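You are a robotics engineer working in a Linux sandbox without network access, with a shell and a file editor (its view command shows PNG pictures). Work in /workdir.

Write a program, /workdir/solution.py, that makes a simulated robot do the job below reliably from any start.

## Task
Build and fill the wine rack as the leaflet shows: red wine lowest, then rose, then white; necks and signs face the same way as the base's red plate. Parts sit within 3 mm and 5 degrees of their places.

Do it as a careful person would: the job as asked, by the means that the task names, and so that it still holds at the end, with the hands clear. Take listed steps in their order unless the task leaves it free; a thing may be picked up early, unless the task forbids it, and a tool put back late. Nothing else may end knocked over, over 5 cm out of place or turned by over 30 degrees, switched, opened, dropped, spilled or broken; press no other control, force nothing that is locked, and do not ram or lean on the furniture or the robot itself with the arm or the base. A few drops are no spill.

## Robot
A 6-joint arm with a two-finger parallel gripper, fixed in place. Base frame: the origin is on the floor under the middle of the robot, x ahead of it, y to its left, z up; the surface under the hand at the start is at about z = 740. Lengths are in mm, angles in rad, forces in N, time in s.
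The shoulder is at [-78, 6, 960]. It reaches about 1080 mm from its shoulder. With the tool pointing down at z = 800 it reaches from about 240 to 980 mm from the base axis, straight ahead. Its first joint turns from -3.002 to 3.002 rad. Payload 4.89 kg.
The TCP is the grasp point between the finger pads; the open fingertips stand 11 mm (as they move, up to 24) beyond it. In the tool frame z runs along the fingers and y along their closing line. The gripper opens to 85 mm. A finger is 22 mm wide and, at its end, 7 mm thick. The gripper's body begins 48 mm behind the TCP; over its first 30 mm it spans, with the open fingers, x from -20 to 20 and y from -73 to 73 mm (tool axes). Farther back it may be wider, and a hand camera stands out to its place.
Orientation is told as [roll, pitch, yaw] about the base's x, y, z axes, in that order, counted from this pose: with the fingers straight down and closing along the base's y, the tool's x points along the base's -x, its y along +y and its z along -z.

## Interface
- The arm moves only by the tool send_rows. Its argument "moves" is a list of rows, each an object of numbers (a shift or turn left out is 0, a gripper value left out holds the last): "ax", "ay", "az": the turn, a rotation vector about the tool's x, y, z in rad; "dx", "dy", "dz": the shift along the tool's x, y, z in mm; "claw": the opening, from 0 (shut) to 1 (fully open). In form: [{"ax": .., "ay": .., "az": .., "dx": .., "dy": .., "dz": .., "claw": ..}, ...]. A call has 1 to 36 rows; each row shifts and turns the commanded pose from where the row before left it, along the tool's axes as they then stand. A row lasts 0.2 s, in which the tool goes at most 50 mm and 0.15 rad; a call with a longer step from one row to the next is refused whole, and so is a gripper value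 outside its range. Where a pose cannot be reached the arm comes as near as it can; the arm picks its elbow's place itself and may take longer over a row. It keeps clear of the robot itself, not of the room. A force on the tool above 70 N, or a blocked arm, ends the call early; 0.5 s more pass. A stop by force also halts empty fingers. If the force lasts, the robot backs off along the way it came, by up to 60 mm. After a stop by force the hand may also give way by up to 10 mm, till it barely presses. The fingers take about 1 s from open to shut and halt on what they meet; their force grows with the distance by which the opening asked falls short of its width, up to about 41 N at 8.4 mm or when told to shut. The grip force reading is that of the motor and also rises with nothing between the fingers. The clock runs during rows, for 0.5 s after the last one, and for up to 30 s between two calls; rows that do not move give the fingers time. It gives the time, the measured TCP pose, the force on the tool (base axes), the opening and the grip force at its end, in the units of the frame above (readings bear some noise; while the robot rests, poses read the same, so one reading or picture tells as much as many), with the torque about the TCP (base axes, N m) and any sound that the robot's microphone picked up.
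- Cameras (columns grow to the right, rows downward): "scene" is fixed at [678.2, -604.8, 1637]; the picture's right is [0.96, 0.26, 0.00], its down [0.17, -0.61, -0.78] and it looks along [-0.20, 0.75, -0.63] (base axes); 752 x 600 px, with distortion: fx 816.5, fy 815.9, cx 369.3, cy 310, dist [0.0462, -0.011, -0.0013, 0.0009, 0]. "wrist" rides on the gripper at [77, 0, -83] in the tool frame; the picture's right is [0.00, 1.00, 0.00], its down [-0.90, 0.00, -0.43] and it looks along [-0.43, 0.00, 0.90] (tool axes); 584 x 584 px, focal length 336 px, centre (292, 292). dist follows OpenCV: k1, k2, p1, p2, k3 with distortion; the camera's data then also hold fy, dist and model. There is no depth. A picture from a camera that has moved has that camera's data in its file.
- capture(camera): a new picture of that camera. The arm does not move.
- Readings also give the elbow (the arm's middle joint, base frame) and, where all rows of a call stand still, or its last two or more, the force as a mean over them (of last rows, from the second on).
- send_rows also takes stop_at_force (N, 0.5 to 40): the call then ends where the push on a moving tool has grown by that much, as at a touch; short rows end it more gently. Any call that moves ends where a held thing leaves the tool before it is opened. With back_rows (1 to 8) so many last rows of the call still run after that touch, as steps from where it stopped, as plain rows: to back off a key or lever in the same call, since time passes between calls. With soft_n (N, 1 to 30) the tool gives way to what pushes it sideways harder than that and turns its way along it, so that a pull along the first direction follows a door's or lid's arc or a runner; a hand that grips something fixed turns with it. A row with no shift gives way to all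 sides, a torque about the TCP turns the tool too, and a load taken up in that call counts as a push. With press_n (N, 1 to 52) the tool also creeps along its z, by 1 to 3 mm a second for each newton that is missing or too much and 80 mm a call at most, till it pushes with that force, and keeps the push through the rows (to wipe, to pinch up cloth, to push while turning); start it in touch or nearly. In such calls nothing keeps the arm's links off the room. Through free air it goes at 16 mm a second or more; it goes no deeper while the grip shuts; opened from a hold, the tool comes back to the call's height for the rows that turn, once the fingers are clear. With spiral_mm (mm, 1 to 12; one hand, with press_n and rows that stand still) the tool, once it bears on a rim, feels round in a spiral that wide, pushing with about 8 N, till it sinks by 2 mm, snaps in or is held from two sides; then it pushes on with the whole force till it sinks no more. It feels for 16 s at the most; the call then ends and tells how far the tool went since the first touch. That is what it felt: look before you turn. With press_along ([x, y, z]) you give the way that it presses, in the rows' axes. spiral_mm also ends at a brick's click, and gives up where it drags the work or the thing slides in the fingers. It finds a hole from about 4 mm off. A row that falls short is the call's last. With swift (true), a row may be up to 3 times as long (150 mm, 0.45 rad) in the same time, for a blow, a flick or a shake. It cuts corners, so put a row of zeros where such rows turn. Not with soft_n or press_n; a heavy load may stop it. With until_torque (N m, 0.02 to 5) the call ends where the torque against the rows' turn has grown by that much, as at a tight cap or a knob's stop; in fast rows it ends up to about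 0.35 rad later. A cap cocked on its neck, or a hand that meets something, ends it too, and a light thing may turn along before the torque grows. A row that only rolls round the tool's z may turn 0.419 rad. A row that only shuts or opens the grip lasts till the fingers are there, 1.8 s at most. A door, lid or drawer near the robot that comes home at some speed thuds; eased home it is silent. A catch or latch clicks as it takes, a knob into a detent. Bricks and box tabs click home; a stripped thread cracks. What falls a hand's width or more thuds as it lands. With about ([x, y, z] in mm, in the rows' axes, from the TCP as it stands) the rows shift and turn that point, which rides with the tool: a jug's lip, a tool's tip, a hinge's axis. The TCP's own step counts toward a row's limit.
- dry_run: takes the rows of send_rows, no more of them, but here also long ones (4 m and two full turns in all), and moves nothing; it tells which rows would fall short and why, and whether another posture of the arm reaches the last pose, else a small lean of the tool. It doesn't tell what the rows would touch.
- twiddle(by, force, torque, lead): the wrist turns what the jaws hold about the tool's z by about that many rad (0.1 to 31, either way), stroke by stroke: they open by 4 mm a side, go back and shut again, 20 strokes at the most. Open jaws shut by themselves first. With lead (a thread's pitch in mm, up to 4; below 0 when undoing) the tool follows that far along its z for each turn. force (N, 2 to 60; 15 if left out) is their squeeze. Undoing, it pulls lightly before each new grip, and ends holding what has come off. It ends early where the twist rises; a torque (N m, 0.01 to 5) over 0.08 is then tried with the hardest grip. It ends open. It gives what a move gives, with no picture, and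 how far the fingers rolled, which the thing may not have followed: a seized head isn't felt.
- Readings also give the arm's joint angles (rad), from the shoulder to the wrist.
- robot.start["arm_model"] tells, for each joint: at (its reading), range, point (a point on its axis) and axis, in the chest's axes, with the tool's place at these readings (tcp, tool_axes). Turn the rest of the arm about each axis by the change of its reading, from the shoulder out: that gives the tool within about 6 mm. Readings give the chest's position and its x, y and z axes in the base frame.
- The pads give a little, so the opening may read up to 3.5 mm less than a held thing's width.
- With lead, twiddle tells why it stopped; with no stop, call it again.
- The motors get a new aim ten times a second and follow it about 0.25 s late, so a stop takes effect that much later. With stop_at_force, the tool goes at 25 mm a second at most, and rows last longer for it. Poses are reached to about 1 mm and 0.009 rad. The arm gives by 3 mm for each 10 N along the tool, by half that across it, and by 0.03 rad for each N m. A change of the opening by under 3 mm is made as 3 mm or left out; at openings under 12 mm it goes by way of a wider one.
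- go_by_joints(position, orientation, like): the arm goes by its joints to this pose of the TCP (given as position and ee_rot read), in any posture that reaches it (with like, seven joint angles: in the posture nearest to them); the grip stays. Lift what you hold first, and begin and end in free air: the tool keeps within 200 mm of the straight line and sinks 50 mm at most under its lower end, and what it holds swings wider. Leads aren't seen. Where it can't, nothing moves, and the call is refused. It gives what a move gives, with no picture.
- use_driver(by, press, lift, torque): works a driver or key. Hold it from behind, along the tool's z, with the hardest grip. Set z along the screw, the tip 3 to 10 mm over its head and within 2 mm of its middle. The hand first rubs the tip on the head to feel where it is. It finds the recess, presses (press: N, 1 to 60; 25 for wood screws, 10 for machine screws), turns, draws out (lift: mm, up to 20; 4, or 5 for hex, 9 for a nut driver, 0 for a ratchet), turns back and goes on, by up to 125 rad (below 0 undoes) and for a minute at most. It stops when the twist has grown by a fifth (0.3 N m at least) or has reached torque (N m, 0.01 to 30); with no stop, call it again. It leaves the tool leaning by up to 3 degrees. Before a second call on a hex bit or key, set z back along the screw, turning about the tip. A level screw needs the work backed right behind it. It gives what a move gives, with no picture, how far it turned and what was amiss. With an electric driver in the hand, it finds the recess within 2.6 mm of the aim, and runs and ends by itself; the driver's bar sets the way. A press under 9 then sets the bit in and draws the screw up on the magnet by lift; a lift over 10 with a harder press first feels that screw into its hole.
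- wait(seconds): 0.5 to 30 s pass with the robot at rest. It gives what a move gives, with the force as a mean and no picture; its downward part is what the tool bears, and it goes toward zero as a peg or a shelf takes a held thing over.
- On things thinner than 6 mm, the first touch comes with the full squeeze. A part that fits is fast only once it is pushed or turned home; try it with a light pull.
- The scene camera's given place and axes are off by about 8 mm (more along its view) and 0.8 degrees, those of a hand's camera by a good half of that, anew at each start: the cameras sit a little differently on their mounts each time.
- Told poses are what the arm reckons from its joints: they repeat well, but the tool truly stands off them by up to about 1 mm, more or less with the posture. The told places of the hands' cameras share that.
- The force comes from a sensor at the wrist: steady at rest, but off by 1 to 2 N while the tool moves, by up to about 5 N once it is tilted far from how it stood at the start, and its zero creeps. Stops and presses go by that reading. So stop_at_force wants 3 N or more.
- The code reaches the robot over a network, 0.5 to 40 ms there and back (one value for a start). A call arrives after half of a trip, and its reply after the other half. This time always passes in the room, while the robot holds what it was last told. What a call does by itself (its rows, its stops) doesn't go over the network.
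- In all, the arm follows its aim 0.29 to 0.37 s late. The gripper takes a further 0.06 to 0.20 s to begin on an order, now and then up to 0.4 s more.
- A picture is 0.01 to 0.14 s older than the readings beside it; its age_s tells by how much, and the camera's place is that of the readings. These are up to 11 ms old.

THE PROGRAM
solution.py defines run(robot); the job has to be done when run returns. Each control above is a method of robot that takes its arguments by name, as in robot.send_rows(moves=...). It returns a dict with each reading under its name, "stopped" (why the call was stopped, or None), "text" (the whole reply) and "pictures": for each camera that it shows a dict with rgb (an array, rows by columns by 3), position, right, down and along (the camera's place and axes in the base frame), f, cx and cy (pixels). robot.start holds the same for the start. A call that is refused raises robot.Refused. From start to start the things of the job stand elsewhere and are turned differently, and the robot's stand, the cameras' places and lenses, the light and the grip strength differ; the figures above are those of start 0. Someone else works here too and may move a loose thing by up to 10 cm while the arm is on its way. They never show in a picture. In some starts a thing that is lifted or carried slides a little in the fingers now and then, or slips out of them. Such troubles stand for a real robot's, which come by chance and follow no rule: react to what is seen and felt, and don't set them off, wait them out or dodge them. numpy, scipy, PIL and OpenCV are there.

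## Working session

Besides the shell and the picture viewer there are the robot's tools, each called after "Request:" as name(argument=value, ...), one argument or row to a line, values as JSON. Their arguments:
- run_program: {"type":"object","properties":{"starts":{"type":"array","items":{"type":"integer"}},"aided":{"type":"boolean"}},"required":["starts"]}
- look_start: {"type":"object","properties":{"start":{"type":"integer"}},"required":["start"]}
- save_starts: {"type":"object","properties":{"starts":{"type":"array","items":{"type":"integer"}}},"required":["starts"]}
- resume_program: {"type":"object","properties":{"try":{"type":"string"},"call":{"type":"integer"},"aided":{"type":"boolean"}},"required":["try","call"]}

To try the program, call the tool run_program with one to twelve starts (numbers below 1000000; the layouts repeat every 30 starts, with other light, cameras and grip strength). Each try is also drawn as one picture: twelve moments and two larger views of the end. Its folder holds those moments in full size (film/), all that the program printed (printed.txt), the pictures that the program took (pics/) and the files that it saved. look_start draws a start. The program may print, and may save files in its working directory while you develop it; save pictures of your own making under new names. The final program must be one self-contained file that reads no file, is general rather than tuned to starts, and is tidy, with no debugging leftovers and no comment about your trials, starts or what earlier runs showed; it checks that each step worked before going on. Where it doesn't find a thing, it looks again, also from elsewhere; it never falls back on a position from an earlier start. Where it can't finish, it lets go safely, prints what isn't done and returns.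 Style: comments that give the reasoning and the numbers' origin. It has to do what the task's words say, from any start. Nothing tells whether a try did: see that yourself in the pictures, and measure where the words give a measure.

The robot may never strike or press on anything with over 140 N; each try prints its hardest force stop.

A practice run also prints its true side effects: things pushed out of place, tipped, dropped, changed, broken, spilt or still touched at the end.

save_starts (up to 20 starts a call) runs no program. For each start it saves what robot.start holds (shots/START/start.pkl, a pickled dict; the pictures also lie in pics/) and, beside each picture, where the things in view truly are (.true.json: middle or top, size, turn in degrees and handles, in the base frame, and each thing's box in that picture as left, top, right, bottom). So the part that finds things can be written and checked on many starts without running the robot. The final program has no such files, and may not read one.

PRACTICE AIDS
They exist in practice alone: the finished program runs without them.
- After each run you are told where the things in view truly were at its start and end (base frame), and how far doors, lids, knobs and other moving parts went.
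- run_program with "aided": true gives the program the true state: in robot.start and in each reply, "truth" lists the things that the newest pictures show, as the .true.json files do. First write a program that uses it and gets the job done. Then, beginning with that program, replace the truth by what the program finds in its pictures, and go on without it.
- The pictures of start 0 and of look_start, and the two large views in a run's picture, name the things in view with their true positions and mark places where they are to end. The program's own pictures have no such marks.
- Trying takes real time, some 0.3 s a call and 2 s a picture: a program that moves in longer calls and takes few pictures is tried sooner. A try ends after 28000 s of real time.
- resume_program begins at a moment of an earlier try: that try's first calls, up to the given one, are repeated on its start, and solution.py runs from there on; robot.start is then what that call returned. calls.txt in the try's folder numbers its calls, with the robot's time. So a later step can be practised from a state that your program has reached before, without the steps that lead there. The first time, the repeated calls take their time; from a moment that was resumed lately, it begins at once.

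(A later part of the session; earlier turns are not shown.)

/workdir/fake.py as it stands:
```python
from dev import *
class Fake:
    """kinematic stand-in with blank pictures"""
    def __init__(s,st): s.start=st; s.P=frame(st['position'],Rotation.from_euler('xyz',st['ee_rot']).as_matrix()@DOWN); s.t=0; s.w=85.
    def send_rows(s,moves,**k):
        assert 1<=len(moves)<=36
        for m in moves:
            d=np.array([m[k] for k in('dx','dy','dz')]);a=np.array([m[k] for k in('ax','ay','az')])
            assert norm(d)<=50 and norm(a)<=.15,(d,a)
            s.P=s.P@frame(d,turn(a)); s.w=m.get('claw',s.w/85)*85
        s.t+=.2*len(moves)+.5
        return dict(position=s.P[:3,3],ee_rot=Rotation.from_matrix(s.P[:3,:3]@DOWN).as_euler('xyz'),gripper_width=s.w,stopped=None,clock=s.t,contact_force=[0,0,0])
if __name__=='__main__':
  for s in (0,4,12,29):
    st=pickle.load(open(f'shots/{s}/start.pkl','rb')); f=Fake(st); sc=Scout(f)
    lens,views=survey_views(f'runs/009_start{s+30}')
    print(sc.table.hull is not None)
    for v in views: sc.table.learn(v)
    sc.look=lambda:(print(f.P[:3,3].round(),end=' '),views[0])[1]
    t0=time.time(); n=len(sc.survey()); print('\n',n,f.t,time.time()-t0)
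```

```bash
cd /workdir && cat src/70_space.py src/60_arm.py; grep -v " ok" m0.txt m1.txt | head -40
```

```text
# ---------------------------------------------------------------- keeping clear

CAMERA_BOXES = [((60, -20, -124), (98, 20, -82)), ((35, -12, -128), (62, 12, -100))]  # with its bracket
# Least distances to other things: they grow with the doubt about each shape.
PAD_GAP, HAND_GAP, ARM_GAP, TRAVEL_GAP = 1.5, 4.0, 10.0, 20.0
EDGE_GAP = 118.0  # things are carried half a rail's length within the table's edge: the floor is out of reach


def box_points(low, high, pitch):
    """A grid that fills a box."""
    axes = [np.linspace(a, b, int(np.ceil((b - a) / pitch)) + 1) for a, b in zip(low, high)]
    return np.array(list(itertools.product(*axes)))


@functools.lru_cache(maxsize=None)
def hand_points(opening):
    """Points of the hand, closer together than a part is thick, and the gap that each needs."""
    points = np.vstack([box_points(low, high, 15) for low, high in [*hand_boxes(opening), *CAMERA_BOXES]])
    return points, np.where(points[:, 2] > fingertip(opening) - 39, PAD_GAP, HAND_GAP)


@functools.lru_cache(maxsize=None)
def load_points(kind, pitch=16):
    """Points on a part, in its own axes."""
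    thing = Thing(kind, np.eye(4))
    if not thing.is_bottle:
        return box_points(thing.low, thing.high, pitch)
    z, angle = np.meshgrid(np.linspace(0, BOTTLE_LENGTH, 12), np.linspace(0, 2 * np.pi, 8, endpoint=False))
    radius = np.interp(z, *BOTTLE_SIDE.T)
    return np.dstack([radius * np.cos(angle), radius * np.sin(angle), z]).reshape(-1, 3)


def over(part, things):
    """Those of the things that keep a part from being lifted: it is raised past the deepest joint."""
    points = np.vstack([apply(part.pose, load_points(part.kind, 10)) + height * EZ for height in (25, 45)])
    return [t for t in things if t is not part and norm(t.middle - part.middle) < 350 and t.distance(points).min() < -2]


CIRCLE = np.array([(np.cos(angle), np.sin(angle)) for angle in np.radians(np.arange(0, 360, 36))])
LONG_LINKS = 27  # the first balls, up to the forearm's end: the hand itself can run into these


def arm_balls(q):
    """The tool's pose, and balls (centre, radius) that cover the links.

    The sizes are from side views. The two long links take more room than they show: they touch things
    like cylinders round their joints' housings, of 86 and 58 mm radius, which end 60 mm beyond the joint.
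    """
    tool, elbow, end, first, second = arm_points(q)
    aside, ahead, axis = unit(first - end), unit(second - first), tool[:3, 2]
    links = [(HUB + 138 * aside, elbow + 138 * aside, 88, 12), (elbow - 20 * aside, elbow + 160 * aside, 64, 4),
             (elbow + 7 * aside, end + 7 * aside, 59, 12), (end - 25 * aside, first, 45, 6),
             (first - 25 * ahead, second, 45, 5), (second - 25 * axis, tool[:3, 3] - 112 * axis, 41, 7)]
    balls = [np.c_[np.linspace(a, b, count), np.full(count, radius)] for a, b, radius, count in links]
    for a, b, radius, _ in (links[0], links[2]):  # the cylinders' far rims
        along = unit(b - a)
        rim = b + 38 * along + (radius - 20) * CIRCLE @ np.array([aside, np.cross(along, aside)])
        balls.append(np.c_[rim, np.full(len(rim), 24)])
    return tool, np.vstack(balls)


def straight(pose, by, pitch=22.0):
    """Joint angles along a straight shift, or None where it is out of reach."""
    path = []
    for share in np.linspace(0, 1, int(norm(by) / pitch) + 2):
        q = joints_for(shifted(pose, share * by))
        if q is None or (path and np.abs(q - path[-1]).max() > 0.5):
            return None
        path.append(q)
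    return path


class Sweep:
    """The room that hand, arm and load take along a path of joint angles.

    `load` is a held thing with its pose in the tool frame. Distances are told
    beyond the gaps above, and only up to FAR.
    """
    FAR = 25.0

    def __init__(self, path, opening, load=None):
        tools, self.balls = map(np.array, zip(*map(arm_balls, path)))
        local, gaps = hand_points(round(opening))
        if load is not None:
            held = apply(load[1], load_points(load[0].kind))
            local, gaps = np.vstack([local, held]), np.r_[gaps, np.zeros(len(held))]
        self.hand = local @ tools[:, :3, :3].transpose(0, 2, 1) + tools[:, None, :3, 3]
        self.points = np.concatenate([self.hand, self.balls[..., :3]], 1).reshape(-1, 3)
        self.gaps = np.tile(np.r_[gaps, self.balls[0, :, 3] + ARM_GAP], len(path))
        self.lowest = self.points[:, 2] - self.gaps
        # By dry_run, the farther the arm turns to the left, the less its body lets it lean back.
        self.behind = min(UPPER_ARM * (q[1] + 0.5 - 0.26 * q[0]) for q in path)

    def to_robot(self):
        """Distance to the robot's body and the arm's own long links."""
        links = self.balls[:, None, :LONG_LINKS]
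        return min(self.behind, (norm(self.hand[:, ::13, None] - links[..., :3]) - links[..., 3]).min() - ARM_GAP)

    def to_walls(self, table):
        inward, offsets = table.fence
        return min(self.FAR, ((self.points[:, :2] @ inward.T - offsets).min(1) - self.gaps).min() + table.leeway)

    def to(self, thing):
        middle, size = thing.middle, (thing.high - thing.low) / 2
        near = self.lowest < middle[2] + np.abs(thing.pose[2, :3]) @ size + self.FAR
        points, gaps = self.points[near], self.gaps[near]
        near = norm(points - middle) - gaps < norm(size) + self.FAR
        return min(self.FAR, (thing.distance(points[near]) - gaps[near]).min()) if near.any() else self.FAR


class Space:
    """Ways for the arm past what stands on the table."""

    def __init__(self, table, things):
        self.table, self.things = table, things

    def room(self, path, opening, load=None, floor=0.0):
        """The least distance to anything; the hand and its load also keep `floor` above the table.

        The robot's own place is not in doubt, so it needs no further gap for travel.
        """
        sweep = Sweep(path, opening, load)
        lowest = min(sweep.lowest.min(), sweep.hand[..., 2].min() - floor) - self.table.z
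        robot = sweep.to_robot()
        return min([lowest, sweep.to_walls(self.table), robot + TRAVEL_GAP * (robot > 0)]
                   + [sweep.to(thing) for thing in self.things])

    def rise(self, pose, opening, load, height):
        """A step up by this height. Near the table's edge it takes a load inland too, as far as there is room."""
        middle = load and Thing(load[0].kind, pose @ load[1]).middle
        if load and self.table.inside(middle) < EDGE_GAP:
            inland = unit(np.array([self.table.inside(middle + 20 * way) - self.table.inside(middle - 20 * way)
                                    for way in (EX, EY, EZ)]))
            for step in [height * EZ + far * inland for far in (45, 30, 15)]:
                path = straight(pose, step, 10)
                if path and max(map(strain, path)) < np.inf and self.room(path[1:], opening, load) > 4:
                    return step
        return height * EZ

    def exits(self, pose, opening, load, floor):
        """Ways from a pose into free air: straight up, or slanting where reach or room runs out."""
        here = joints_for(pose)
        if here is None:
            return []
        allowed = min(0.0, self.room([here], opening, load)) - 1
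        inward = -unit((pose[:3, 3] - HUB) * [1, 1, 0])
        ways, path = [], [here]
        for _ in range(10):
            if self.room(path[-1:], opening, load, floor) >= TRAVEL_GAP:
                ways.append(path)
            for step in (self.rise(pose, opening, load, 40), 35 * EZ + 25 * inward, 25 * EZ + 45 * inward,
                         30 * EZ - 30 * inward):
                more = straight(pose, step)
                if more and self.room(more, opening, load) >= allowed:
                    pose, path = shifted(pose, step), path + more[1:]
                    break
            else:
                break
        return ways

    def route(self, start, goal, opening, load=None, floors=(0.0,)):
        """Legs of poses from start to goal: up, across by the joints, and down. None if there is no way."""
        for floor in floors:
            pairs = itertools.product(self.exits(start, opening, load, floor), self.exits(goal, opening, load, floor))
            for up, down in sorted(pairs, key=lambda pair: len(pair[0]) ** 2 + len(pair[1]) ** 2):
                # These joint steps move no point of the hand by much over 30 mm.
                count = int(np.abs((down[-1] - up[-1]) / [0.04, 0.04, 0.06, 0.1, 0.1, 0.15]).max()) + 2
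                across = list(np.linspace(up[-1], down[-1], count))
                if all(self.room(across[k::3], opening, load, floor) >= TRAVEL_GAP - 1 for k in range(min(3, count))):
                    return [[arm_points(q)[0] for q in leg[1:]] for leg in (up, across, down[::-1]) if len(leg) > 1]
        return None


# ---------------------------------------------------------------- moving the arm

ROW = np.array([46.0, 0.138])  # a row's shift and turn, a little under the limits of 50 mm and 0.15 rad
MAX_ROWS = 36
PRESSED = 10.0  # N: a bottle weighs 4, and the sensor is off by up to 5


class Setback(Exception):
    """A step went wrong in a way that another try may mend; `place` is where things may have changed."""

    def __init__(self, message, place=None):
        super().__init__(message)
        self.place = place


def eased(poses, pace):
    """Runs of row poses along a path, each of which starts and ends slowly and fits a call."""
    steps = np.array([gap(a, b) for a, b in zip(poses, poses[1:])])
    length = np.r_[0, np.cumsum((steps / ROW).max(1) + 1e-6)] / pace
    count = int(np.ceil(length[-1] / (MAX_ROWS - 4)))
    rows = np.arange(np.ceil(length[-1] / count) + 2)
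    speed = np.minimum(np.minimum(rows + 1, len(rows) - rows), 3)
    runs = []
    for k in range(count):
        marks = np.interp((k + np.cumsum(speed) / speed.sum()) * length[-1] / count, length, range(len(poses)))
        before = np.minimum(marks.astype(int), len(poses) - 2)
        runs.append([blend(poses[i], poses[i + 1], mark - i) for i, mark in zip(before, marks)])
    return runs


class Arm:
    """Turns poses into rows."""

    def __init__(self, robot):
        self.robot, self.reading = robot, robot.start
        # Rows add to the commanded pose, which no reading tells. It is taken to be the
        # measured one, so that errors cannot add up, unless something holds the tool back.
        self.aim = self.pose

    @property
    def pose(self):
        return frame(self.reading["position"], Rotation.from_euler("xyz", self.reading["ee_rot"]).as_matrix() @ DOWN)

    @property
    def joints(self):
        return np.delete(self.reading["joint angles"], 2)  # the third of the seven stands still

    @property
    def opening(self):
        return float(np.clip(self.reading["gripper_width"], 0, MAX_OPENING))

    @property
    def force(self):
        return np.array(self.reading["contact_force"])

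    @property
    def leans(self):
        """Whether a link touched something in the last call: the wrist's force sensor can't feel that."""
        return "leant on" in self.reading["text"]

    def send(self, poses, opening=None, **options):
        """One call through these poses; returns why it was stopped, or None."""
        rows = []
        for a, b in zip([self.aim] + poses, poses):
            step = inverse(a) @ b
            rows.append(dict(zip(("dx", "dy", "dz", "ax", "ay", "az"),
                                 map(float, [*step[:3, 3], *turn_of(step[:3, :3])]))))
        if opening is not None:
            rows[0]["claw"] = opening / MAX_OPENING
        leant = self.leans
        self.reading = self.robot.send_rows(moves=rows, **options)
        held_back = gap(self.pose, poses[-1])[0] > 2.5 and (self.leans or norm(self.force) > PRESSED)
        self.aim = poses[-1] if held_back and not self.reading["stopped"] else self.pose
        return "a link touched something" if self.leans and not leant else self.reading["stopped"]

    def follow(self, legs, opening=None, pace=1.0):
        """Goes along legs (lists of poses) through free air, slowing down between them; says if it arrived."""
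        calls, last = [[]], self.aim
        for leg in legs:
            for run in eased([last] + leg, pace):
                if len(calls[-1]) + len(run) >= MAX_ROWS:
                    calls.append([])
                calls[-1] += run
            last = leg[-1]
        calls[-1].append(last)  # a still row, so that a picture finds the arm at rest
        for poses in calls:
            allowed = 4 + 0.015 * gap(self.aim, poses[-1])[0]  # rows go by the tool's axes, which are off by 0.01 rad
            stopped, opening = self.send(poses, opening), None
            if stopped:
                raise Setback(f"the arm was stopped: {stopped}", self.pose[:3, 3])
            if np.any(np.greater(gap(self.pose, poses[-1]), (allowed, 0.05))):
                print("SHORT", self.joints.round(2), [line for line in self.reading["text"].split("\n") if "reach" in line], np.round(gap(self.pose, poses[-1]), 2))  #DEV
                if norm(self.force) > PRESSED:
                    raise Setback("something holds the arm back", self.pose[:3, 3])
                return False
        return True

    def line(self, goal, pace=0.6):
        """Goes straight to a pose. After a push the commanded pose lies up to 8 mm deep, which a second go mends."""
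        if not any(self.follow([[goal]], None, pace) for _ in range(2)):
            raise Setback("the arm fell short of its aim")

    def feel(self, goal, step=5.0, force=5.0):
        """Goes straight toward the goal till something resists; returns why it stopped, or None."""
        start = self.aim
        shift, angle = gap(start, goal)
        count = int(np.clip(np.ceil(max(shift / step, angle / 0.03)), 1, MAX_ROWS))
        return self.send([blend(start, goal, (k + 1) / count) for k in range(count)], stop_at_force=force)

    def grip(self, opening):
        """Drives the fingers; the second row covers the gripper's delay of up to 0.6 s."""
        self.send([self.aim] * 2, opening)

    def look(self, lens):
        """A new picture of the hand camera."""
        return View(self.robot.capture(camera="wrist")["pictures"]["wrist"], self.opening, lens)


m0.txt:0 59 12 oak rail [ 0.  0. -1.] [ 97. 659. 758.] 76 orx22 or5 3s
m0.txt:2 59 4 side board [0. 0. 1.] [523. 320. 773.] 16 sb2 sb2 or2 dr3 pw3 pw4 sb3 sb2 4s
m0.txt:4 49 18 black sign [0. 0. 1.] [391. 716. 776.] 33 bs3 1s
m0.txt:6 42 9 rose wine [0. 0. 1.] [804. 406. 834.] 85 pw_13 pw2 6s
m0.txt:8 49 6 oak rail [0. 0. 1.] [ 99. 607. 758.] 1 or11 dr2 pw10 pw6 sb2 sb2 or2 7s
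m0.txt:10 54 19 red sign [0. 0. 1.] [441. 733. 757.] 63 rs4 1s
m0.txt:12 46 5 side board [0. 0. 1.] [494. 304. 773.] 2 sb3 or4 dr3 pw3 pw4 sb2 sb5 or2 dr2 ww3 ww4 sb>>3 sb2 rs^10 bs^13 sb2 94s
m0.txt:14 31 16 side board [0. 0. 1.] [387. 126. 773.] 88 sb2 sb3 1s
m0.txt:16 43 11 side board [ 0. -1.  0.] [628. 336. 748.] 22 sb2 or2 dr9 ww9 ww6 rs^3 sb2 sbx20 sb6 20s
m0.txt:18 59 7 dark rail [0. 1. 0.] [257. 749. 748.] 38 dr2 pw3 pw4 sb2 sb2 or2 drx21 dr5 6s
m0.txt:20 59 4 side board [0. 0. 1.] [567. 296. 773.] 0 sb2 sb2 or2 dr3 pw3 pw4 sb2 sb3 or3 dr2 ww3 ww4 sb7 sb2 7s
m0.txt:22 54 7 dark rail [0. 1. 0.] [462. 510. 748.] 4 dr2 pw9 ww^2 pw4 sb2 sb4 or2 dr>>3 drx22 dr3 11s
m0.txt:24 42 6 oak rail [0. 1. 0.] [187. 635. 748.] 5 or4 dr2 pw9 pw_13 pw2 sb3 sb4 orx24 or4 18s
m0.txt:26 59 9 rose wine [-1.  0.  0.] [806. 551. 766.] 1 ww^3 pw5 3s
m0.txt:28 49 17 side board [ 0. -1.  0.] [586. 118. 748.] 185 sbx20 sb5 2s
m0.txt:30 31 4 side board [0. 0. 1.] [386. 309. 773.] 1 sb2 1s
m0.txt:32 59 2 red wine [0. 0. 1.] [346. 348. 834.] 45 rw3 1s
m0.txt:34 30 0 oak rail [ 0. -1.  0.] [ 23. 514. 748.] 13 or3 dr2 rw3 rw6 sb2 sb2 or4 dr4 pw4 pw4 sb3 sb4 orx20 or4 11s
m0.txt:36 42 3 red wine [-1.  0.  0.] [880. 390. 766.] 63 rw6 2s
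m0.txt:38 34 10 side board [0. 0. 1.] [632. 175. 773.] 50 sb2 3s
m0.txt:40 46 16 side board [0. 0. 1.] [554. 327. 773.] 19 sb3 rs^10 bs^13 sb2 16s
m0.txt:42 30 15 white wine [-1.  0.  0.] [668. 385. 766.] 141 ww2 1s
m0.txt:44 49 2 red wine [0. 0. 1.] [729. 478. 834.] 6 rw10 4s
m0.txt:46 43 17 side board [ 0. -1.  0.] [720.  76. 748.] 289 sbx20 sb6 3s
m0.txt:48 31 8 rose wine [0. 0. 1.] [649. 569. 834.] 192 pw3 1s
m0.txt:50 54 14 white wine [-1.  0.  0.] [110. 856. 766.] 158 ww4 3s
m0.txt:52 72 12 oak rail [0. 0. 1.] [210. 728. 758.] 96 or2 1s
m0.txt:54 40 4 side board [ 0. -1.  0.] [558. 338. 748.] 0 sb3 sb4 or2 dr2 pw3 pw4 sb2 sb4 or2 bs^2 dr2 ww3 ww4 sb2 sbx20 sb6 11s
m0.txt:56 42 13 dark rail [0. 1. 0.] [254. 542. 748.] 91 drx21 dr3 4s
m0.txt:58 43 6 oak rail [0. 0. 1.] [ 89. 620. 758.] 97 or2 2s
m0.txt:60 31 6 oak rail [0. 1. 0.] [ 42. 636. 748.] 23 dr^7 or11 dr2 pw3 pw4 sb3 sb2 orx20 or4 11s
m0.txt:62 42 11 side board [0. 0. 1.] [567. 244. 773.] 0 sb2 or2 dr2 bs^3 ww9 sb5 sb2 9s
m0.txt:64 43 18 black sign [0. 0. 1.] [418. 650. 776.] 2 FAIL 32s
m0.txt:66 72 18 black sign [0. 0. 1.] [506. 885. 776.] 26 FAIL 21s
m0.txt:68 43 9 rose wine [0. 0. 1.] [797. 391. 834.] 146 pw_14 pw2 6s
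m0.txt:70 49 7 dark rail [ 0. -1.  0.] [224. 690. 748.] 8 dr3 pw10 pw6 sb2 sb2 or2 rs^7 drx20 dr6 12s
m0.txt:72 72 16 side board [0. 1. 0.] [603. 238. 748.] 1 sb2 sbx20 sb8 4s
m0.txt:74 34 17 side board [ 0. -1.  0.] [565. 323. 748.] 49 sbx21 sb5 2s
m0.txt:76 46 17 red sign [0. 1. 0.] [467. 448. 748.] 34 bs^13 sb2 bs2 rsx20 rs7 12s
m0.txt:78 54 8 rose wine [-1.  0.  0.] [891. 520. 766.] 10 ww^2 pw3 pw4 5s
```

```bash
cd /workdir && grep -h FAIL m0.txt m1.txt; cat mcv.py; cat t10.py
```

```text
64 43 18 black sign [0. 0. 1.] [418. 650. 776.] 2 FAIL 32s
66 72 18 black sign [0. 0. 1.] [506. 885. 776.] 26 FAIL 21s
166 72 14 white wine [-1.  0.  0.] [811. 631. 766.] 92 ww9 FAIL 21s
204 54 9 rose wine [-1.  0.  0.] [922. 428. 766.] 124 FAIL 4s
216 72 18 black sign [ 0.  0. -1.] [564. 812. 776.] 8 FAIL 33s
260 72 18 black sign [0. 1. 0.] [468. 808. 748.] 8 FAIL 35s
25 43 3 red wine [-1.  0.  0.] [931. 358. 766.] 61 FAIL 12s
179 72 18 black sign [ 0. -1.  0.] [497. 821. 748.] 9 FAIL 30s
183 72 18 black sign [ 0. -1.  0.] [533. 794. 748.] 38 FAIL 29s
197 72 18 black sign [ 0. -1.  0.] [469. 900. 748.] 0 FAIL 24s
201 40 19 red sign [ 0. -1.  0.] [473. 848. 748.] 0 FAIL 12s
247 40 14 white wine [-1.  0.  0.] [625. 457. 766.] 19 ww4 FAIL 22s
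259 34 12 dark rail [0. 1. 0.] [435. 858. 748.] 28 bs^9 or2 FAIL 12s
269 72 6 oak rail [ 0.  0. -1.] [248. 597. 758.] 1 or9 dr2 pw9 pw_13 pw2 sb3 sb5 orx24 FAIL 66s
from mc import *
ims=[]
for seed in map(int,sys.argv[1:]):
    s,b,part,rm=case(seed)
    im=np.full((480,480,3),255,np.uint8)
    def P(p): return (int(400-p[1]*0.34),int(440-p[0]*0.34))
    cv2.polylines(im,[np.array([P(p) for p in b.table.hull])],True,(0,0,0),1)
    for t in b.things:
        if t in b.built: continue
        h=cv2.convexHull(np.array([P(p) for p in apply(t.pose,load_points(t.kind))]))
        cv2.polylines(im,[h],True,(0,0,255) if t is part else (128,64,0),1)
    cv2.circle(im,P(HUB),5,(0,0,0)); cv2.putText(im,f'{seed} {part.kind} {len(b.built)}',(10,20),0,.5,(0,0,0))
    ims.append(im)
while len(ims)%3: ims.append(ims[0]*0+255)
cv2.imwrite('v/a.png',np.vstack([np.hstack(ims[k:k+3]) for k in range(0,len(ims),3)]))
from fake import *
def setup(s):
    st=pickle.load(open(f'shots/{s%30}/start.pkl','rb')); b=Planner(Fake(st))
    T,hull,off=pickle.load(open(f'lay/{s}.pkl','rb')); b.things+=[Thing(k,p) for k,p in T]; b.table.outline(hull)
    tb=[t for t in true_things(s) if t.kind=='base'][0]; b.base.pose=tb.pose
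    return b
def ab(k): return ''.join(w[0] for w in k.split()) if k!='rose wine' else 'pw'
def sim(b):
    t0=time.time(); out=[]; here=shifted(b.arm.pose,[0,0,1160-b.arm.pose[2,3]]); n=0; worst=0; gone=[]
    while True:
        b.arm.reading=dict(position=here[:3,3],ee_rot=Rotation.from_matrix(here[:3,:3]@DOWN).as_euler('xyz'),gripper_width=30,text="")
        steps=b.steps_left()
        if not steps: break
        if not any(t.kind==steps[0][0] for t in b.loose): t=Thing(steps[0][0],b.base.pose@steps[0][1]); b.things.append(t); b.built[t]=steps[0][1]; out.append('-'); continue
        tag=''; t1=time.time()
        k=len(b.shunned); m=b.choose(steps); k=len(b.shunned)-k; tag=(f'!{k}' if k else '')+('L' if b.table.leeway else '')
        n+=1; worst=max(worst,time.time()-t1)
        if m.cost==np.inf or n>8:
            out.append(ab(steps[0][0])+'FAIL'+tag); part=[t for t in b.loose if t.kind==steps[0][0]][-1]; part.pose=b.base.pose@steps[0][1]; b.built[part]=steps[0][1]; n=0; continue
        part,g=m.part,m.grasp
        if g.held is None: out.append(f'[{ab(part.kind)}>>{gap(part.pose,m.goal)[0]:.0f}]'); part.pose=m.goal; part.moves+=1; continue
        leg,sp=b.best_put(part,m.goal,g.held,g.width,b.fixed,b.loose)
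        if part is b.base: sp=np.eye(4); tag+=f'({gap(part.pose,m.goal)[0]:.0f})'
        if g is None: part.pose=m.goal; part.level=True; out.append(f'[{ab(part.kind)}>{m.cost:.0f}]'); continue
        here=backed(m.goal@sp@g.held,LEAVE); part.pose=m.goal@sp; part.level=True; part.faced=True; part.moves+=1
        if m.place is not None: b.built[part]=m.place; n=0; out.append(f'{ab(part.kind)}{m.cost:.0f}{tag}')
        else: out.append(f'[{ab(part.kind)}{"" if part.upright else "_" if part.is_bottle else "xyv"[np.abs(part.pose[2,:3]).argmax()]}{m.cost:.0f}{tag}]')
    return ' '.join(out)+f' {time.time()-t0:.0f}s/{worst:.0f}'
if __name__=='__main__':
  for s in map(int,sys.argv[1:]):
    b=setup(s); print(s,round(norm(b.base.middle[:2]-HUB[:2])),sim(b),flush=True)
```

```bash
cd /workdir && cat src/00_head.py src/80_look.py
```

```text
"""Build the wine rack of the leaflet and fill it.

Each of the three levels takes an oak rail (back), a dark rail (front, over the
red plate), two bottles (necks to the front) and two side boards; the two signs
go on top. The notches leave 0.6 mm of play and have 2 mm chamfers, so every
part is measured with the hand camera by fitting its edges: on the table, in
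the fingers, and once more in the rack. Lengths are in mm, angles in rad.
"""
import collections
import copy
import functools
import itertools

import cv2
import numpy as np
from scipy.optimize import least_squares
from scipy.spatial.transform import Rotation

# ---------------------------------------------------------------- geometry

EX, EY, EZ = np.eye(3)


def turn(vector):
    return cv2.Rodrigues(np.asarray(vector, float))[0]


def turn_of(matrix):
    return Rotation.from_matrix(matrix).as_rotvec()


def turn_onto(a, b):
    """The least turn that takes one unit vector to another."""
    axis = np.cross(a, b) if a @ b > -0.9999 else EX
    return turn(unit(axis) * np.arccos(np.clip(a @ b, -1, 1)))


def frame(place=(0, 0, 0), axes=np.eye(3)):
    """A pose as a 4 x 4 matrix."""
    pose = np.eye(4)
    pose[:3, :3], pose[:3, 3] = axes, place
    return pose


def level_frame(x, y, z, yaw):
    return frame((x, y, z), turn(EZ * yaw))


def inverse(pose):
    return frame(-pose[:3, :3].T @ pose[:3, 3], pose[:3, :3].T)


def apply(pose, points):
    return np.asarray(points, float) @ pose[:3, :3].T + pose[:3, 3]


def shifted(pose, by):
    return frame(pose[:3, 3] + by, pose[:3, :3])


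def blend(a, b, share):
    """The pose that lies this share of the way from a to b."""
    twist = turn_of(a[:3, :3].T @ b[:3, :3])
    return frame(a[:3, 3] + share * (b[:3, 3] - a[:3, 3]), a[:3, :3] @ turn(share * twist))


def gap(a, b):
    """Distance and angle between two poses."""
    return norm(b[:3, 3] - a[:3, 3]), norm(turn_of(a[:3, :3].T @ b[:3, :3]))


def yaw_of(pose):
    return np.arctan2(pose[1, 0], pose[0, 0])


def wrap(angle, period=2 * np.pi):
    return (angle + period / 2) % period - period / 2


def norm(v):
    return np.sqrt(np.einsum("...i,...i", v, v))


def unit(v):
    return v / np.maximum(norm(v), 1e-9)[..., None]


# ---------------------------------------------------------------- looking round

TABLE_Z = 740.0  # as the task gives it
UNSEEN = 290.0  # before the survey, the hand keeps above the leaflet's height
# The survey's rings round the arm's first axis: radius, the hand's turn and its outward lean.
# The turns differ so that the camera's mount can be fitted; the lean shows the far side.
RINGS = [(440, 1.4, 0.0), (590, -0.9, 0.0), (790, 2.5, 0.0), (720, 0.0, 0.25)]
SIGHT = unit(np.array([-0.17, 0, 1.0]))  # through the middle of the picture's free part, in tool axes
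SPINS = np.radians(np.arange(0, 360, 30))
FACED = ("base", "red sign", "black sign")  # these have a front, which is their -y
HALF_TURN = frame(axes=turn(EZ * np.pi))


def camera_pose(eye, axes):
    return frame(eye - axes @ MOUNT[:3, 3], axes)


def effort(a, b):
    """Roughly how many rows it takes from one set of joint angles to another."""
    return norm((a - b) * [14, 14, 10, 7, 7, 7])


class Scout:
    """Keeps the model of the table true to what the camera sees."""

    def __init__(self, robot):
        self.arm, self.lens = Arm(robot), Lens()
        self.table = Table(TABLE_Z, self.arm.pose[:3, 3])
        self.things = []
        self.space = Space(self.table, self.things)
        self.built = {}  # each part in the rack, with its place in the base's axes
        self.anchor = None  # the base's pose, as a mean over many pictures
        self.load = None  # the held part, with its pose in the tool frame
        self.random = np.random.default_rng(0)
        self.table.learn(View(robot.start["pictures"]["wrist"], self.arm.opening, self.lens))

    @property
    def base(self):
        return next((t for t in self.things if t.kind == "base"), None)

    @property
    def rack(self):
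        return [self.base, *self.built] if self.base else []

    @property
    def everything(self):
        return self.things + ([self.load[0]] if self.load else [])

    def group(self, thing):
        """What moves as one with a thing."""
        return self.rack if thing is self.base else [thing]

    def missing(self):
        """How many of each kind have not been found."""
        have = [t.kind for t in self.everything]
        return {kind: count - have.count(kind) for kind, count in STOCK.items() if count > have.count(kind)}

    def look(self):
        view = self.arm.look(self.lens)
        if self.load:
            self.load[0].pose = view.tool @ self.load[1]
        return view

    def travel(self, goal, opening=None, floors=(BOTTLE_LENGTH, 0.0)):
        """Goes to a pose, if there is a way: over the bottles' height if it can, in case one was moved."""
        legs = self.space.route(self.arm.pose, goal, opening or self.arm.opening, self.load, floors)
        return bool(legs) and self.arm.follow(legs, opening, 0.8 if self.load else 1.0)

    def snapshot(self, pose, floors=(BOTTLE_LENGTH, 0.0)):
        """A picture of the table from a pose, in a list that is empty if there is no way there."""
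        roomy = self.space.room([joints_for(pose)], self.arm.opening, self.load) >= TRAVEL_GAP
        if not (roomy and self.travel(pose, None, floors)):
            return []
        view = self.look()
        if self.load:
            view.mask(self.load[0].corners())
        return [view]

    def survey(self, phase):
        """Pictures of the whole table from 510 mm above it and 210 mm apart, the nearest first."""
        todo, views = [], []
        for radius, spin, lean in RINGS:
            for angle in np.arange(-2.8 + phase * 210 / radius, 2.8, 210 / radius):
                eye = np.array([HUB[0] + radius * np.cos(angle), radius * np.sin(angle), TABLE_Z + 510])
                pose = camera_pose(eye, turn(EZ * (angle + spin)) @ turn(-EY * lean) @ DOWN)
                q = joints_for(pose)
                todo += [(eye, pose, q)] if q is not None and strain(q) < np.inf else []
        while True:
            here = self.arm.joints
            todo.sort(key=lambda item: effort(item[2], here))
            for k, (eye, pose, _) in enumerate(todo):
                new = self.snapshot(pose, (UNSEEN,)) if self.table.inside(eye) > (-40 if views else -250) else []
                if new:
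                    views += new
                    self.table.learn(new[0])
                    del todo[k]
                    break
            else:
                return views

    def view_of(self, target, offset, near=None):
        """A picture of a point from about this offset; nearer to the arm's foot where reach runs out."""
        here = self.arm.joints if near is None else near
        for back in range(0, 400, 50):
            eye = target + offset - back * unit((target + offset - HUB) * [1, 1, 0])
            sight, options = unit(target - eye), []
            for spin in SPINS:
                axes = turn(EZ * spin) @ DOWN
                pose = camera_pose(eye, turn_onto(axes @ SIGHT, sight) @ axes)
                q = joints_for(pose)
                if q is not None and strain(q) == 0:
                    options.append((effort(q, here), pose))
            for _, pose in sorted(options, key=lambda option: option[0])[:4]:
                views = self.snapshot(pose)
                if views:
                    return views
        return []

    def add(self, things, views):
        """Takes newly found things into the model."""
        for thing in things:
            self.things.append(thing)
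            thing.faced = thing.kind not in FACED or self.face(thing, views)

    def register(self, views, low, high, lens=None):
        """Forgets what the views show to be gone from between two corners of the table, and finds what is missing."""
        def shown(thing):
            within = np.all((thing.middle[:2] > low + 60) & (thing.middle[:2] < high - 60))
            return within and support(thing, views, self.things)[1] > 60

        if self.built and shown(self.base):
            if not self.locate(self.rack, views):
                snap(self.rack, views, self.things, {0: 20, 1: 20, 5: 0.1}, np.eye(3))
                self.locate(self.rack, views)
            self.audit(views)
        for thing in [t for t in self.things if t not in (self.rack if self.built else [])]:
            if shown(thing) and not self.locate([thing], views, extra=0 if thing.kind == "leaflet" else SURE):
                self.things.remove(thing)
        if not self.things:  # at first all stands upright
            self.add(find(self.table, views, self.missing(), [], low, high, lens), views)
        while self.missing():
            thing = find_fallen(self.table, views, self.missing(), self.things, self.rack, self.random)
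            found = [thing] if thing else find(self.table, views, self.missing(), self.things, low, high)
            if not found:
                break
            self.add(found, views)
            for thing in found: print("   found", thing.kind, thing.middle.round(), thing.pose[2, :3].round(2), thing.level)  #DEV

    def take_stock(self):
        """Surveys the table; once more, from other places, if something is missing."""
        for phase in (0.0, 0.5):
            views = self.survey(phase)
            fresh = self.lens.doubt > 3 and len(views) > 2
            if fresh:
                calibrate_by_features(self.lens, views)
                self.lens.doubt = 3.0
                for view in views:
                    view.mask_hand()
            if views and self.table.samples:
                self.register(views, self.table.hull.min(0) - 60, self.table.hull.max(0) + 60,
                              self.lens if fresh else None)
            if not self.missing():
                return

    def search(self, place):
        """Looks round a place where something has changed, and then everywhere if need be."""
        centre, views = np.r_[place[:2], self.table.z + 30], []
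        if above(self.rack, centre[None])[0]:  # both the rack's top and the table beside it have to show
            centre[2] = max(thing.middle[2] for thing in self.rack) / 2 + centre[2] / 2
        for angle in bearing(centre) + (self.random.random() + np.arange(5)) * 0.4 * np.pi:
            offset = np.array([130 * np.cos(angle), 130 * np.sin(angle), 410])
            views += self.view_of(centre, offset) or self.view_of(centre, offset + 120 * EZ)
        if views:
            self.register(views, centre[:2] - 300, centre[:2] + 300)
        if self.missing():
            self.take_stock()

    def locate(self, group, views, spread=None, extra=0.0):
        """Fits a rigid group anew; leaves it as it was, and says so, if it isn't there."""
        before = [t.pose for t in group]
        if spread is None:
            spread = ON_TABLE if group[0].level else IN_PLACE
        if group[0].is_bottle and not group[0].upright:  # its long contour would hold it at any place along itself
            snap(group, views, self.everything, {2: 14}, before[0][:3, :3])
        refine([group], views, self.everything, spread, widths=(4, 2.5, 1.5, 1))
        print("   locate", group[0].kind, len(group), np.round(self.support(group, views), 2), np.round(gap(before[0], group[0].pose), 3))  #DEV
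        if self.support(group, views)[0] > needed_support(group[0]) + extra:
            return True
        for thing, pose in zip(group, before):
            thing.pose = pose
        return False

    def support(self, group, views):
        """The share of a group's edges that show where expected, and how many were checked."""
        shares, counts = np.array([support(t, views, self.everything) for t in group]).T
        return shares @ counts / max(counts.sum(), 1), counts.sum()

    def confirm(self, thing, views):
        """Fits a thing anew. The newest view must agree by itself, as it may have moved since the others."""
        group = self.group(thing)
        found = self.locate(group, views)
        share, count = self.support(group, views[-1:])
        if not found or (count > 40 and share < needed_support(thing) - 0.1):
            raise Setback(f"the {thing.kind} is not where it was", thing.middle)

    def inspect(self, views):
        """Checks that nothing else in these views has been moved."""
        for thing in [t for t in self.things if t not in self.built and t.kind != "leaflet"]:
            share, count = self.support(self.group(thing), views)
            if count > 60 and share < needed_support(thing) - 0.12:
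                self.confirm(thing, views)

    def steady(self, views):
        """Draws the rack halfway toward where its base has been seen so far.

        High up, the fit rests on the upper parts, whose small errors would add up from level to level.
        The base's own place repeats to 0.4 mm; the more of it shows, the more a picture counts for it.
        """
        fitted = self.base.pose
        if self.anchor is None or np.any(np.greater(gap(self.anchor, fitted), (2.5, 0.02))):  # it was moved
            self.anchor = fitted
        self.anchor = blend(self.anchor, fitted, min(support(self.base, views, self.things)[1] / 800, 0.5))
        print("   anchor", np.round(fitted[:3, :3].T @ (fitted - self.anchor)[:3, 3], 2), support(self.base, views, self.things)[1])  #DEV
        for thing in self.rack:
            thing.pose = blend(fitted, self.anchor, 0.5) @ inverse(fitted) @ thing.pose

    def is_down(self, part, views):
        """Whether a bar is down in its notches: on a chamfer it would stand 4 mm high at one end at least."""
        expected = Thing(part.kind, part.pose)
        found = self.locate([part], views, IN_PLACE)
        rise, part.pose = np.abs((part.corners() - expected.corners())[:, 2]).max(), expected.pose
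        print("   seat", rise.round(1))  #DEV
        return found and rise < 3.2

    def is_in_place(self, part, views, allowed):
        """Whether a part in the rack lies this near to its place.

        The model keeps the play that it has taken up, so that the next part is aimed by the base and not by it.
        """
        before, right = part.pose, Thing(part.kind, self.base.pose @ self.built[part])
        found = self.locate([part], views, SEATED)
        print("   sits", part.kind, found, np.round(self.base.pose[:3, :3].T @ (part.middle - right.middle), 2), round(gap(part.pose, before)[1], 3))  #DEV
        return found and norm(part.middle - right.middle) < allowed and gap(part.pose, before)[1] < 0.05

    def audit(self, views, newest=None):
        """Measures the rack's topmost parts; one that sits badly counts as loose again.

        The task allows 3 mm, and the measurement is good to 0.6 mm. A new bottle, which nothing guides
        along itself, has to do better, as it can still shift. After each failure a little less is asked.
        """
        for part in reversed(list(self.built)):
            if over(part, list(self.built)) or support(part, views, self.everything)[1] < 40:
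                continue
            allowed = min((1.4 if part is newest and part.is_bottle else 2.4) + 0.4 * part.misfits, 2.8)
            down = part is not newest or part.is_bottle or self.is_down(part, views)
            if not (down and self.is_in_place(part, views, allowed)):
                print(f"The {part.kind} does not sit well.")
                part.misfits += 1
                del self.built[part]

    def face(self, thing, views, last_resort=False):
        """Turns the model so that its front has the red plate or the lettering, if the views show which."""
        front, back = face_marks(self.table, thing, views, self.things)
        print("   marks", thing.kind, front, back)  #DEV
        if last_resort and (front is None) != (back is None):  # a blank face tells where the other is
            front, back = (2 - back, back) if front is None else (front, 2 - front)
        if max(front or 0, back or 0) < 1:
            return False
        if (back or 0) > (front or 0):
            thing.pose = thing.pose @ HALF_TURN
        return True

    def ensure_faced(self, thing):
        """Looks at a thing's long sides, the nearer first, till its front is known."""
        views = []
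        toward = thing.pose[:3, 1] * np.sign(thing.pose[:3, 1] @ (HUB - thing.middle))
        for out, up in ((170, 240), (-170, 240), (110, 260), (-110, 260), (200, 340), (-200, 340)):
            new = [] if thing.faced else self.view_of(
                thing.middle + np.sign(out) * thing.high[1] * toward, out * toward + up * EZ)
            if new:
                views += new
                self.confirm(thing, views)
                thing.faced = self.face(thing, views)
        thing.faced = thing.faced or self.face(thing, views, last_resort=True)
        if not thing.faced:
            raise Setback(f"the front of the {thing.kind} does not show", thing.middle)
```

```bash
cd /workdir && cp -r src src_v5 && cat ed.py && cat src/10_kin.py | head -70 && grep -n "def fingertip" -A8 src/*.py && grep -n "CAP_R\b\|BOTTLE_SIDE\|BOTTLE_LENGTH =" src/20_parts.py && cat fake.py | head -20; cat dev.py | head -20
```

```text
def sub(f,a,b,n=1):
    f='/workdir/src/'+[x for x in __import__('os').listdir('/workdir/src') if x.startswith(f)][0]
    s=open(f).read(); assert s.count(a)>=1,(f,a); assert n==0 or s.count(a)==n,(f,a,s.count(a)); open(f,'w').write(s.replace(a,b))
def cut(f,a,b,new):
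    f='/workdir/src/'+[x for x in __import__('os').listdir('/workdir/src') if x.startswith(f)][0]
    s=open(f).read(); i=s.index(a); j=s.index(b,i) if b else len(s); open(f,'w').write(s[:i]+new+s[j:])
# ---------------------------------------------------------------- the arm's kinematics

DOWN = np.diag([-1.0, 1.0, -1.0])  # the tool's axes at ee_rot = 0
# Link sizes as robot.start["arm_model"] gives them: the first joint's axis at
# shoulder height, upper arm, forearm, the wrist's two offsets, wrist to TCP.
HUB = np.array([60.0, 0.0, 960.0])
UPPER_ARM, FOREARM, WRIST_ASIDE, WRIST_AHEAD, HAND_LENGTH = 425.0, 392.0, 134.0, 100.0, 242.0
# The joints' ranges, cut to where dry_run lets the arm pass its own body. The elbow also keeps
# off full stretch and the fifth joint off zero, where the arm would swing wildly for a small step.
JOINT_LOW = np.array([-1.25, -0.7, 0.15, 0.2, 0.35, -3.02])
JOINT_HIGH = np.array([2.15, 1.9, 2.7, 4.6, 2.54, 3.02])


def arm_points(q):
    """The tool's pose, and elbow, forearm's end and both wrist centres."""
    out = np.array([np.cos(q[0]), np.sin(q[0]), 0.0])
    aside = np.array([-out[1], out[0], 0.0])
    elbow = HUB + UPPER_ARM * (np.sin(q[1]) * out + np.cos(q[1]) * EZ)
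    end = elbow + FOREARM * (np.sin(q[1] + q[2]) * out + np.cos(q[1] + q[2]) * EZ)
    pitch = q[1] + q[2] - q[3]
    first = end + WRIST_ASIDE * aside
    second = first + WRIST_AHEAD * (np.cos(pitch) * out - np.sin(pitch) * EZ)
    axes = (turn(EZ * q[0]) @ turn(EY * pitch) @ turn(EX * (np.pi / 2 - q[4]))
            @ turn(-EZ * q[5]) @ DOWN)
    return frame(second + HAND_LENGTH * axes[:, 2], axes), elbow, end, first, second


def joints_for(pose):
    """The joint angles for a tool pose in the start's posture, or None."""
    axes = pose[:3, :3]
    wrist = pose[:3, 3] - HAND_LENGTH * axes[:, 2] - HUB
    radius = np.hypot(wrist[0], wrist[1])
    if radius < WRIST_ASIDE + 80:  # nearer, the hand would meet the arm's foot
        return None
    q0 = np.arctan2(wrist[1], wrist[0]) - np.arcsin(WRIST_ASIDE / radius)
    out = np.array([np.cos(q0), np.sin(q0), 0.0])
    ahead = unit(np.cross(axes[:, 2], [-out[1], out[0], 0.0]))
    pitch = np.arctan2(-ahead[2], ahead @ out)
    end = wrist - WRIST_AHEAD * ahead
    a, b = end @ out, end[2]
    bend = (a * a + b * b - UPPER_ARM ** 2 - FOREARM ** 2) / (2 * UPPER_ARM * FOREARM)
    if abs(bend) > 1:
        return None
    q2 = np.arccos(bend)
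    q1 = np.arctan2(a, b) - np.arctan2(FOREARM * np.sin(q2), UPPER_ARM + FOREARM * bend)
    q3 = wrap(q1 + q2 - pitch - 1.8) + 1.8
    rest = (turn(EZ * q0) @ turn(EY * pitch)).T @ axes @ DOWN
    q = np.array([q0, q1, q2, q3, np.pi / 2 - np.arctan2(-rest[1, 2], rest[2, 2]),
                  np.arctan2(rest[0, 1], rest[0, 0])])
    return q if np.all((q > JOINT_LOW) & (q < JOINT_HIGH)) else None


def strain(q):
    """A cost for joints near the ends of their ranges, where a small correction may be out of reach."""
    spare = np.minimum(q - JOINT_LOW, JOINT_HIGH - q)
    return np.maximum(1 - spare / 0.22, 0).sum() * 3 if spare.min() > 0.04 else np.inf


def bearing(point):
    """Direction of a point as seen from the arm's first axis."""
    return np.arctan2(point[1] - HUB[1], point[0] - HUB[0])


src/30_view.py:10:def fingertip(opening):
src/30_view.py-11-    """How far the tips stand beyond the TCP: they swing on links 57.5 mm long."""
src/30_view.py-12-    return np.sqrt(57.5 ** 2 - (opening / 2 - 5.5) ** 2) - 33.0
src/30_view.py-13-
src/30_view.py-14-
src/30_view.py-15-def hand_boxes(opening):
src/30_view.py-16-    """The gripper as boxes (low and high corner in the tool frame), from side views of it."""
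src/30_view.py-17-    tip, w = fingertip(opening), opening / 2
src/30_view.py-18-    finger = [((-11, w, tip - 20), (11, w + 8, tip)),  # the pad
8:BOTTLE_R, CAP_R, BOTTLE_LENGTH, CAP_FROM = 26.0, 14.0, 188.0, 146.4
9:BOTTLE_SIDE = np.array([(0, 22), (1.2, 24.6), (5, BOTTLE_R), (105, BOTTLE_R), (114, 24.8), (120, 22.3), (131, 14.6),
10:                        (137, 13.6), (CAP_FROM - 0.1, 13), (CAP_FROM, 13.7), (153, CAP_R), (186.5, CAP_R),
130:            beyond = [np.stack([norm(p[..., :2]) - np.interp(p[..., 2], *BOTTLE_SIDE.T),
182:    z, radius = BOTTLE_SIDE.T
from dev import *
class Fake:
    """kinematic stand-in with blank pictures"""
    def __init__(s,st): s.start=st; s.P=frame(st['position'],Rotation.from_euler('xyz',st['ee_rot']).as_matrix()@DOWN); s.t=0; s.w=85.
    def send_rows(s,moves,**k):
        assert 1<=len(moves)<=36
        for m in moves:
            d=np.array([m[k] for k in('dx','dy','dz')]);a=np.array([m[k] for k in('ax','ay','az')])
            assert norm(d)<=50 and norm(a)<=.15,(d,a)
            s.P=s.P@frame(d,turn(a)); s.w=m.get('claw',s.w/85)*85
        s.t+=.2*len(moves)+.5
        return dict(position=s.P[:3,3],ee_rot=Rotation.from_matrix(s.P[:3,:3]@DOWN).as_euler('xyz'),gripper_width=s.w,stopped=None,clock=s.t,contact_force=[0,0,0])
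if __name__=='__main__':
  for s in (0,4,12,29):
    st=pickle.load(open(f'shots/{s}/start.pkl','rb')); f=Fake(st); sc=Scout(f)
    lens,views=survey_views(f'runs/009_start{s+30}')
    print(sc.table.hull is not None)
    for v in views: sc.table.learn(v)
    sc.look=lambda:(print(f.P[:3,3].round(),end=' '),views[0])[1]
    t0=time.time(); n=len(sc.survey()); print('\n',n,f.t,time.time()-t0)
import pickle,glob,time,sys
exec(''.join(open(f).read() for f in sorted(glob.glob('/workdir/src/*.py'))))
np.set_printoptions(precision=3,suppress=True,linewidth=200,legacy="1.25")
from tr import truth
NAMES={'rack base':'base','dark neck rail':'dark rail','oak bottle rail':'oak rail','pale side board':'side board','red wine quarter bottle':'red wine','rose wine quarter bottle':'rose wine','white wine quarter bottle':'white wine','price sign':'red sign'}
def true_things(s):
    return [Thing(NAMES[t['name']],level_frame(*t['centre'][:2],740,np.radians(t['yaw']))) for t in truth(s%30)]
def survey_views(d):
    lens=Lens(); return lens,[View(c,r['gripper_width'],lens) for c,r in pickle.load(open(d+'/shots.pkl','rb'))]
def draw(v,things,scale=2,others=None,mask=True,gain=1.3):
    im=cv2.resize(np.clip(v.rgb[:,:,::-1]*gain,0,255).astype('u1'),None,fx=scale,fy=scale,interpolation=cv2.INTER_CUBIC)
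    for t in things:
        P,D=t.outline(v.eye,3/v.f)
        if not len(P): continue
        ok=v.sees(P,[o for o in (others or things) if o is not t],0)&~t.hides(v.eye,P+unit(v.eye-P)*1.5,-.3)
        for p in (v.pixels(P[ok])+.5)*scale-.5: cv2.circle(im,(int(p[0]*16),int(p[1]*16)),10,(255,255,0),-1,cv2.LINE_AA,4)
    if mask:
        cs,_=cv2.findContours(cv2.resize(v.free,None,fx=scale,fy=scale,interpolation=cv2.INTER_NEAREST),cv2.RETR_LIST,cv2.CHAIN_APPROX_NONE); cv2.drawContours(im,cs,-1,(0,0,255),1)
    return im
def grid(ims,n,name='v/a.png'):
```

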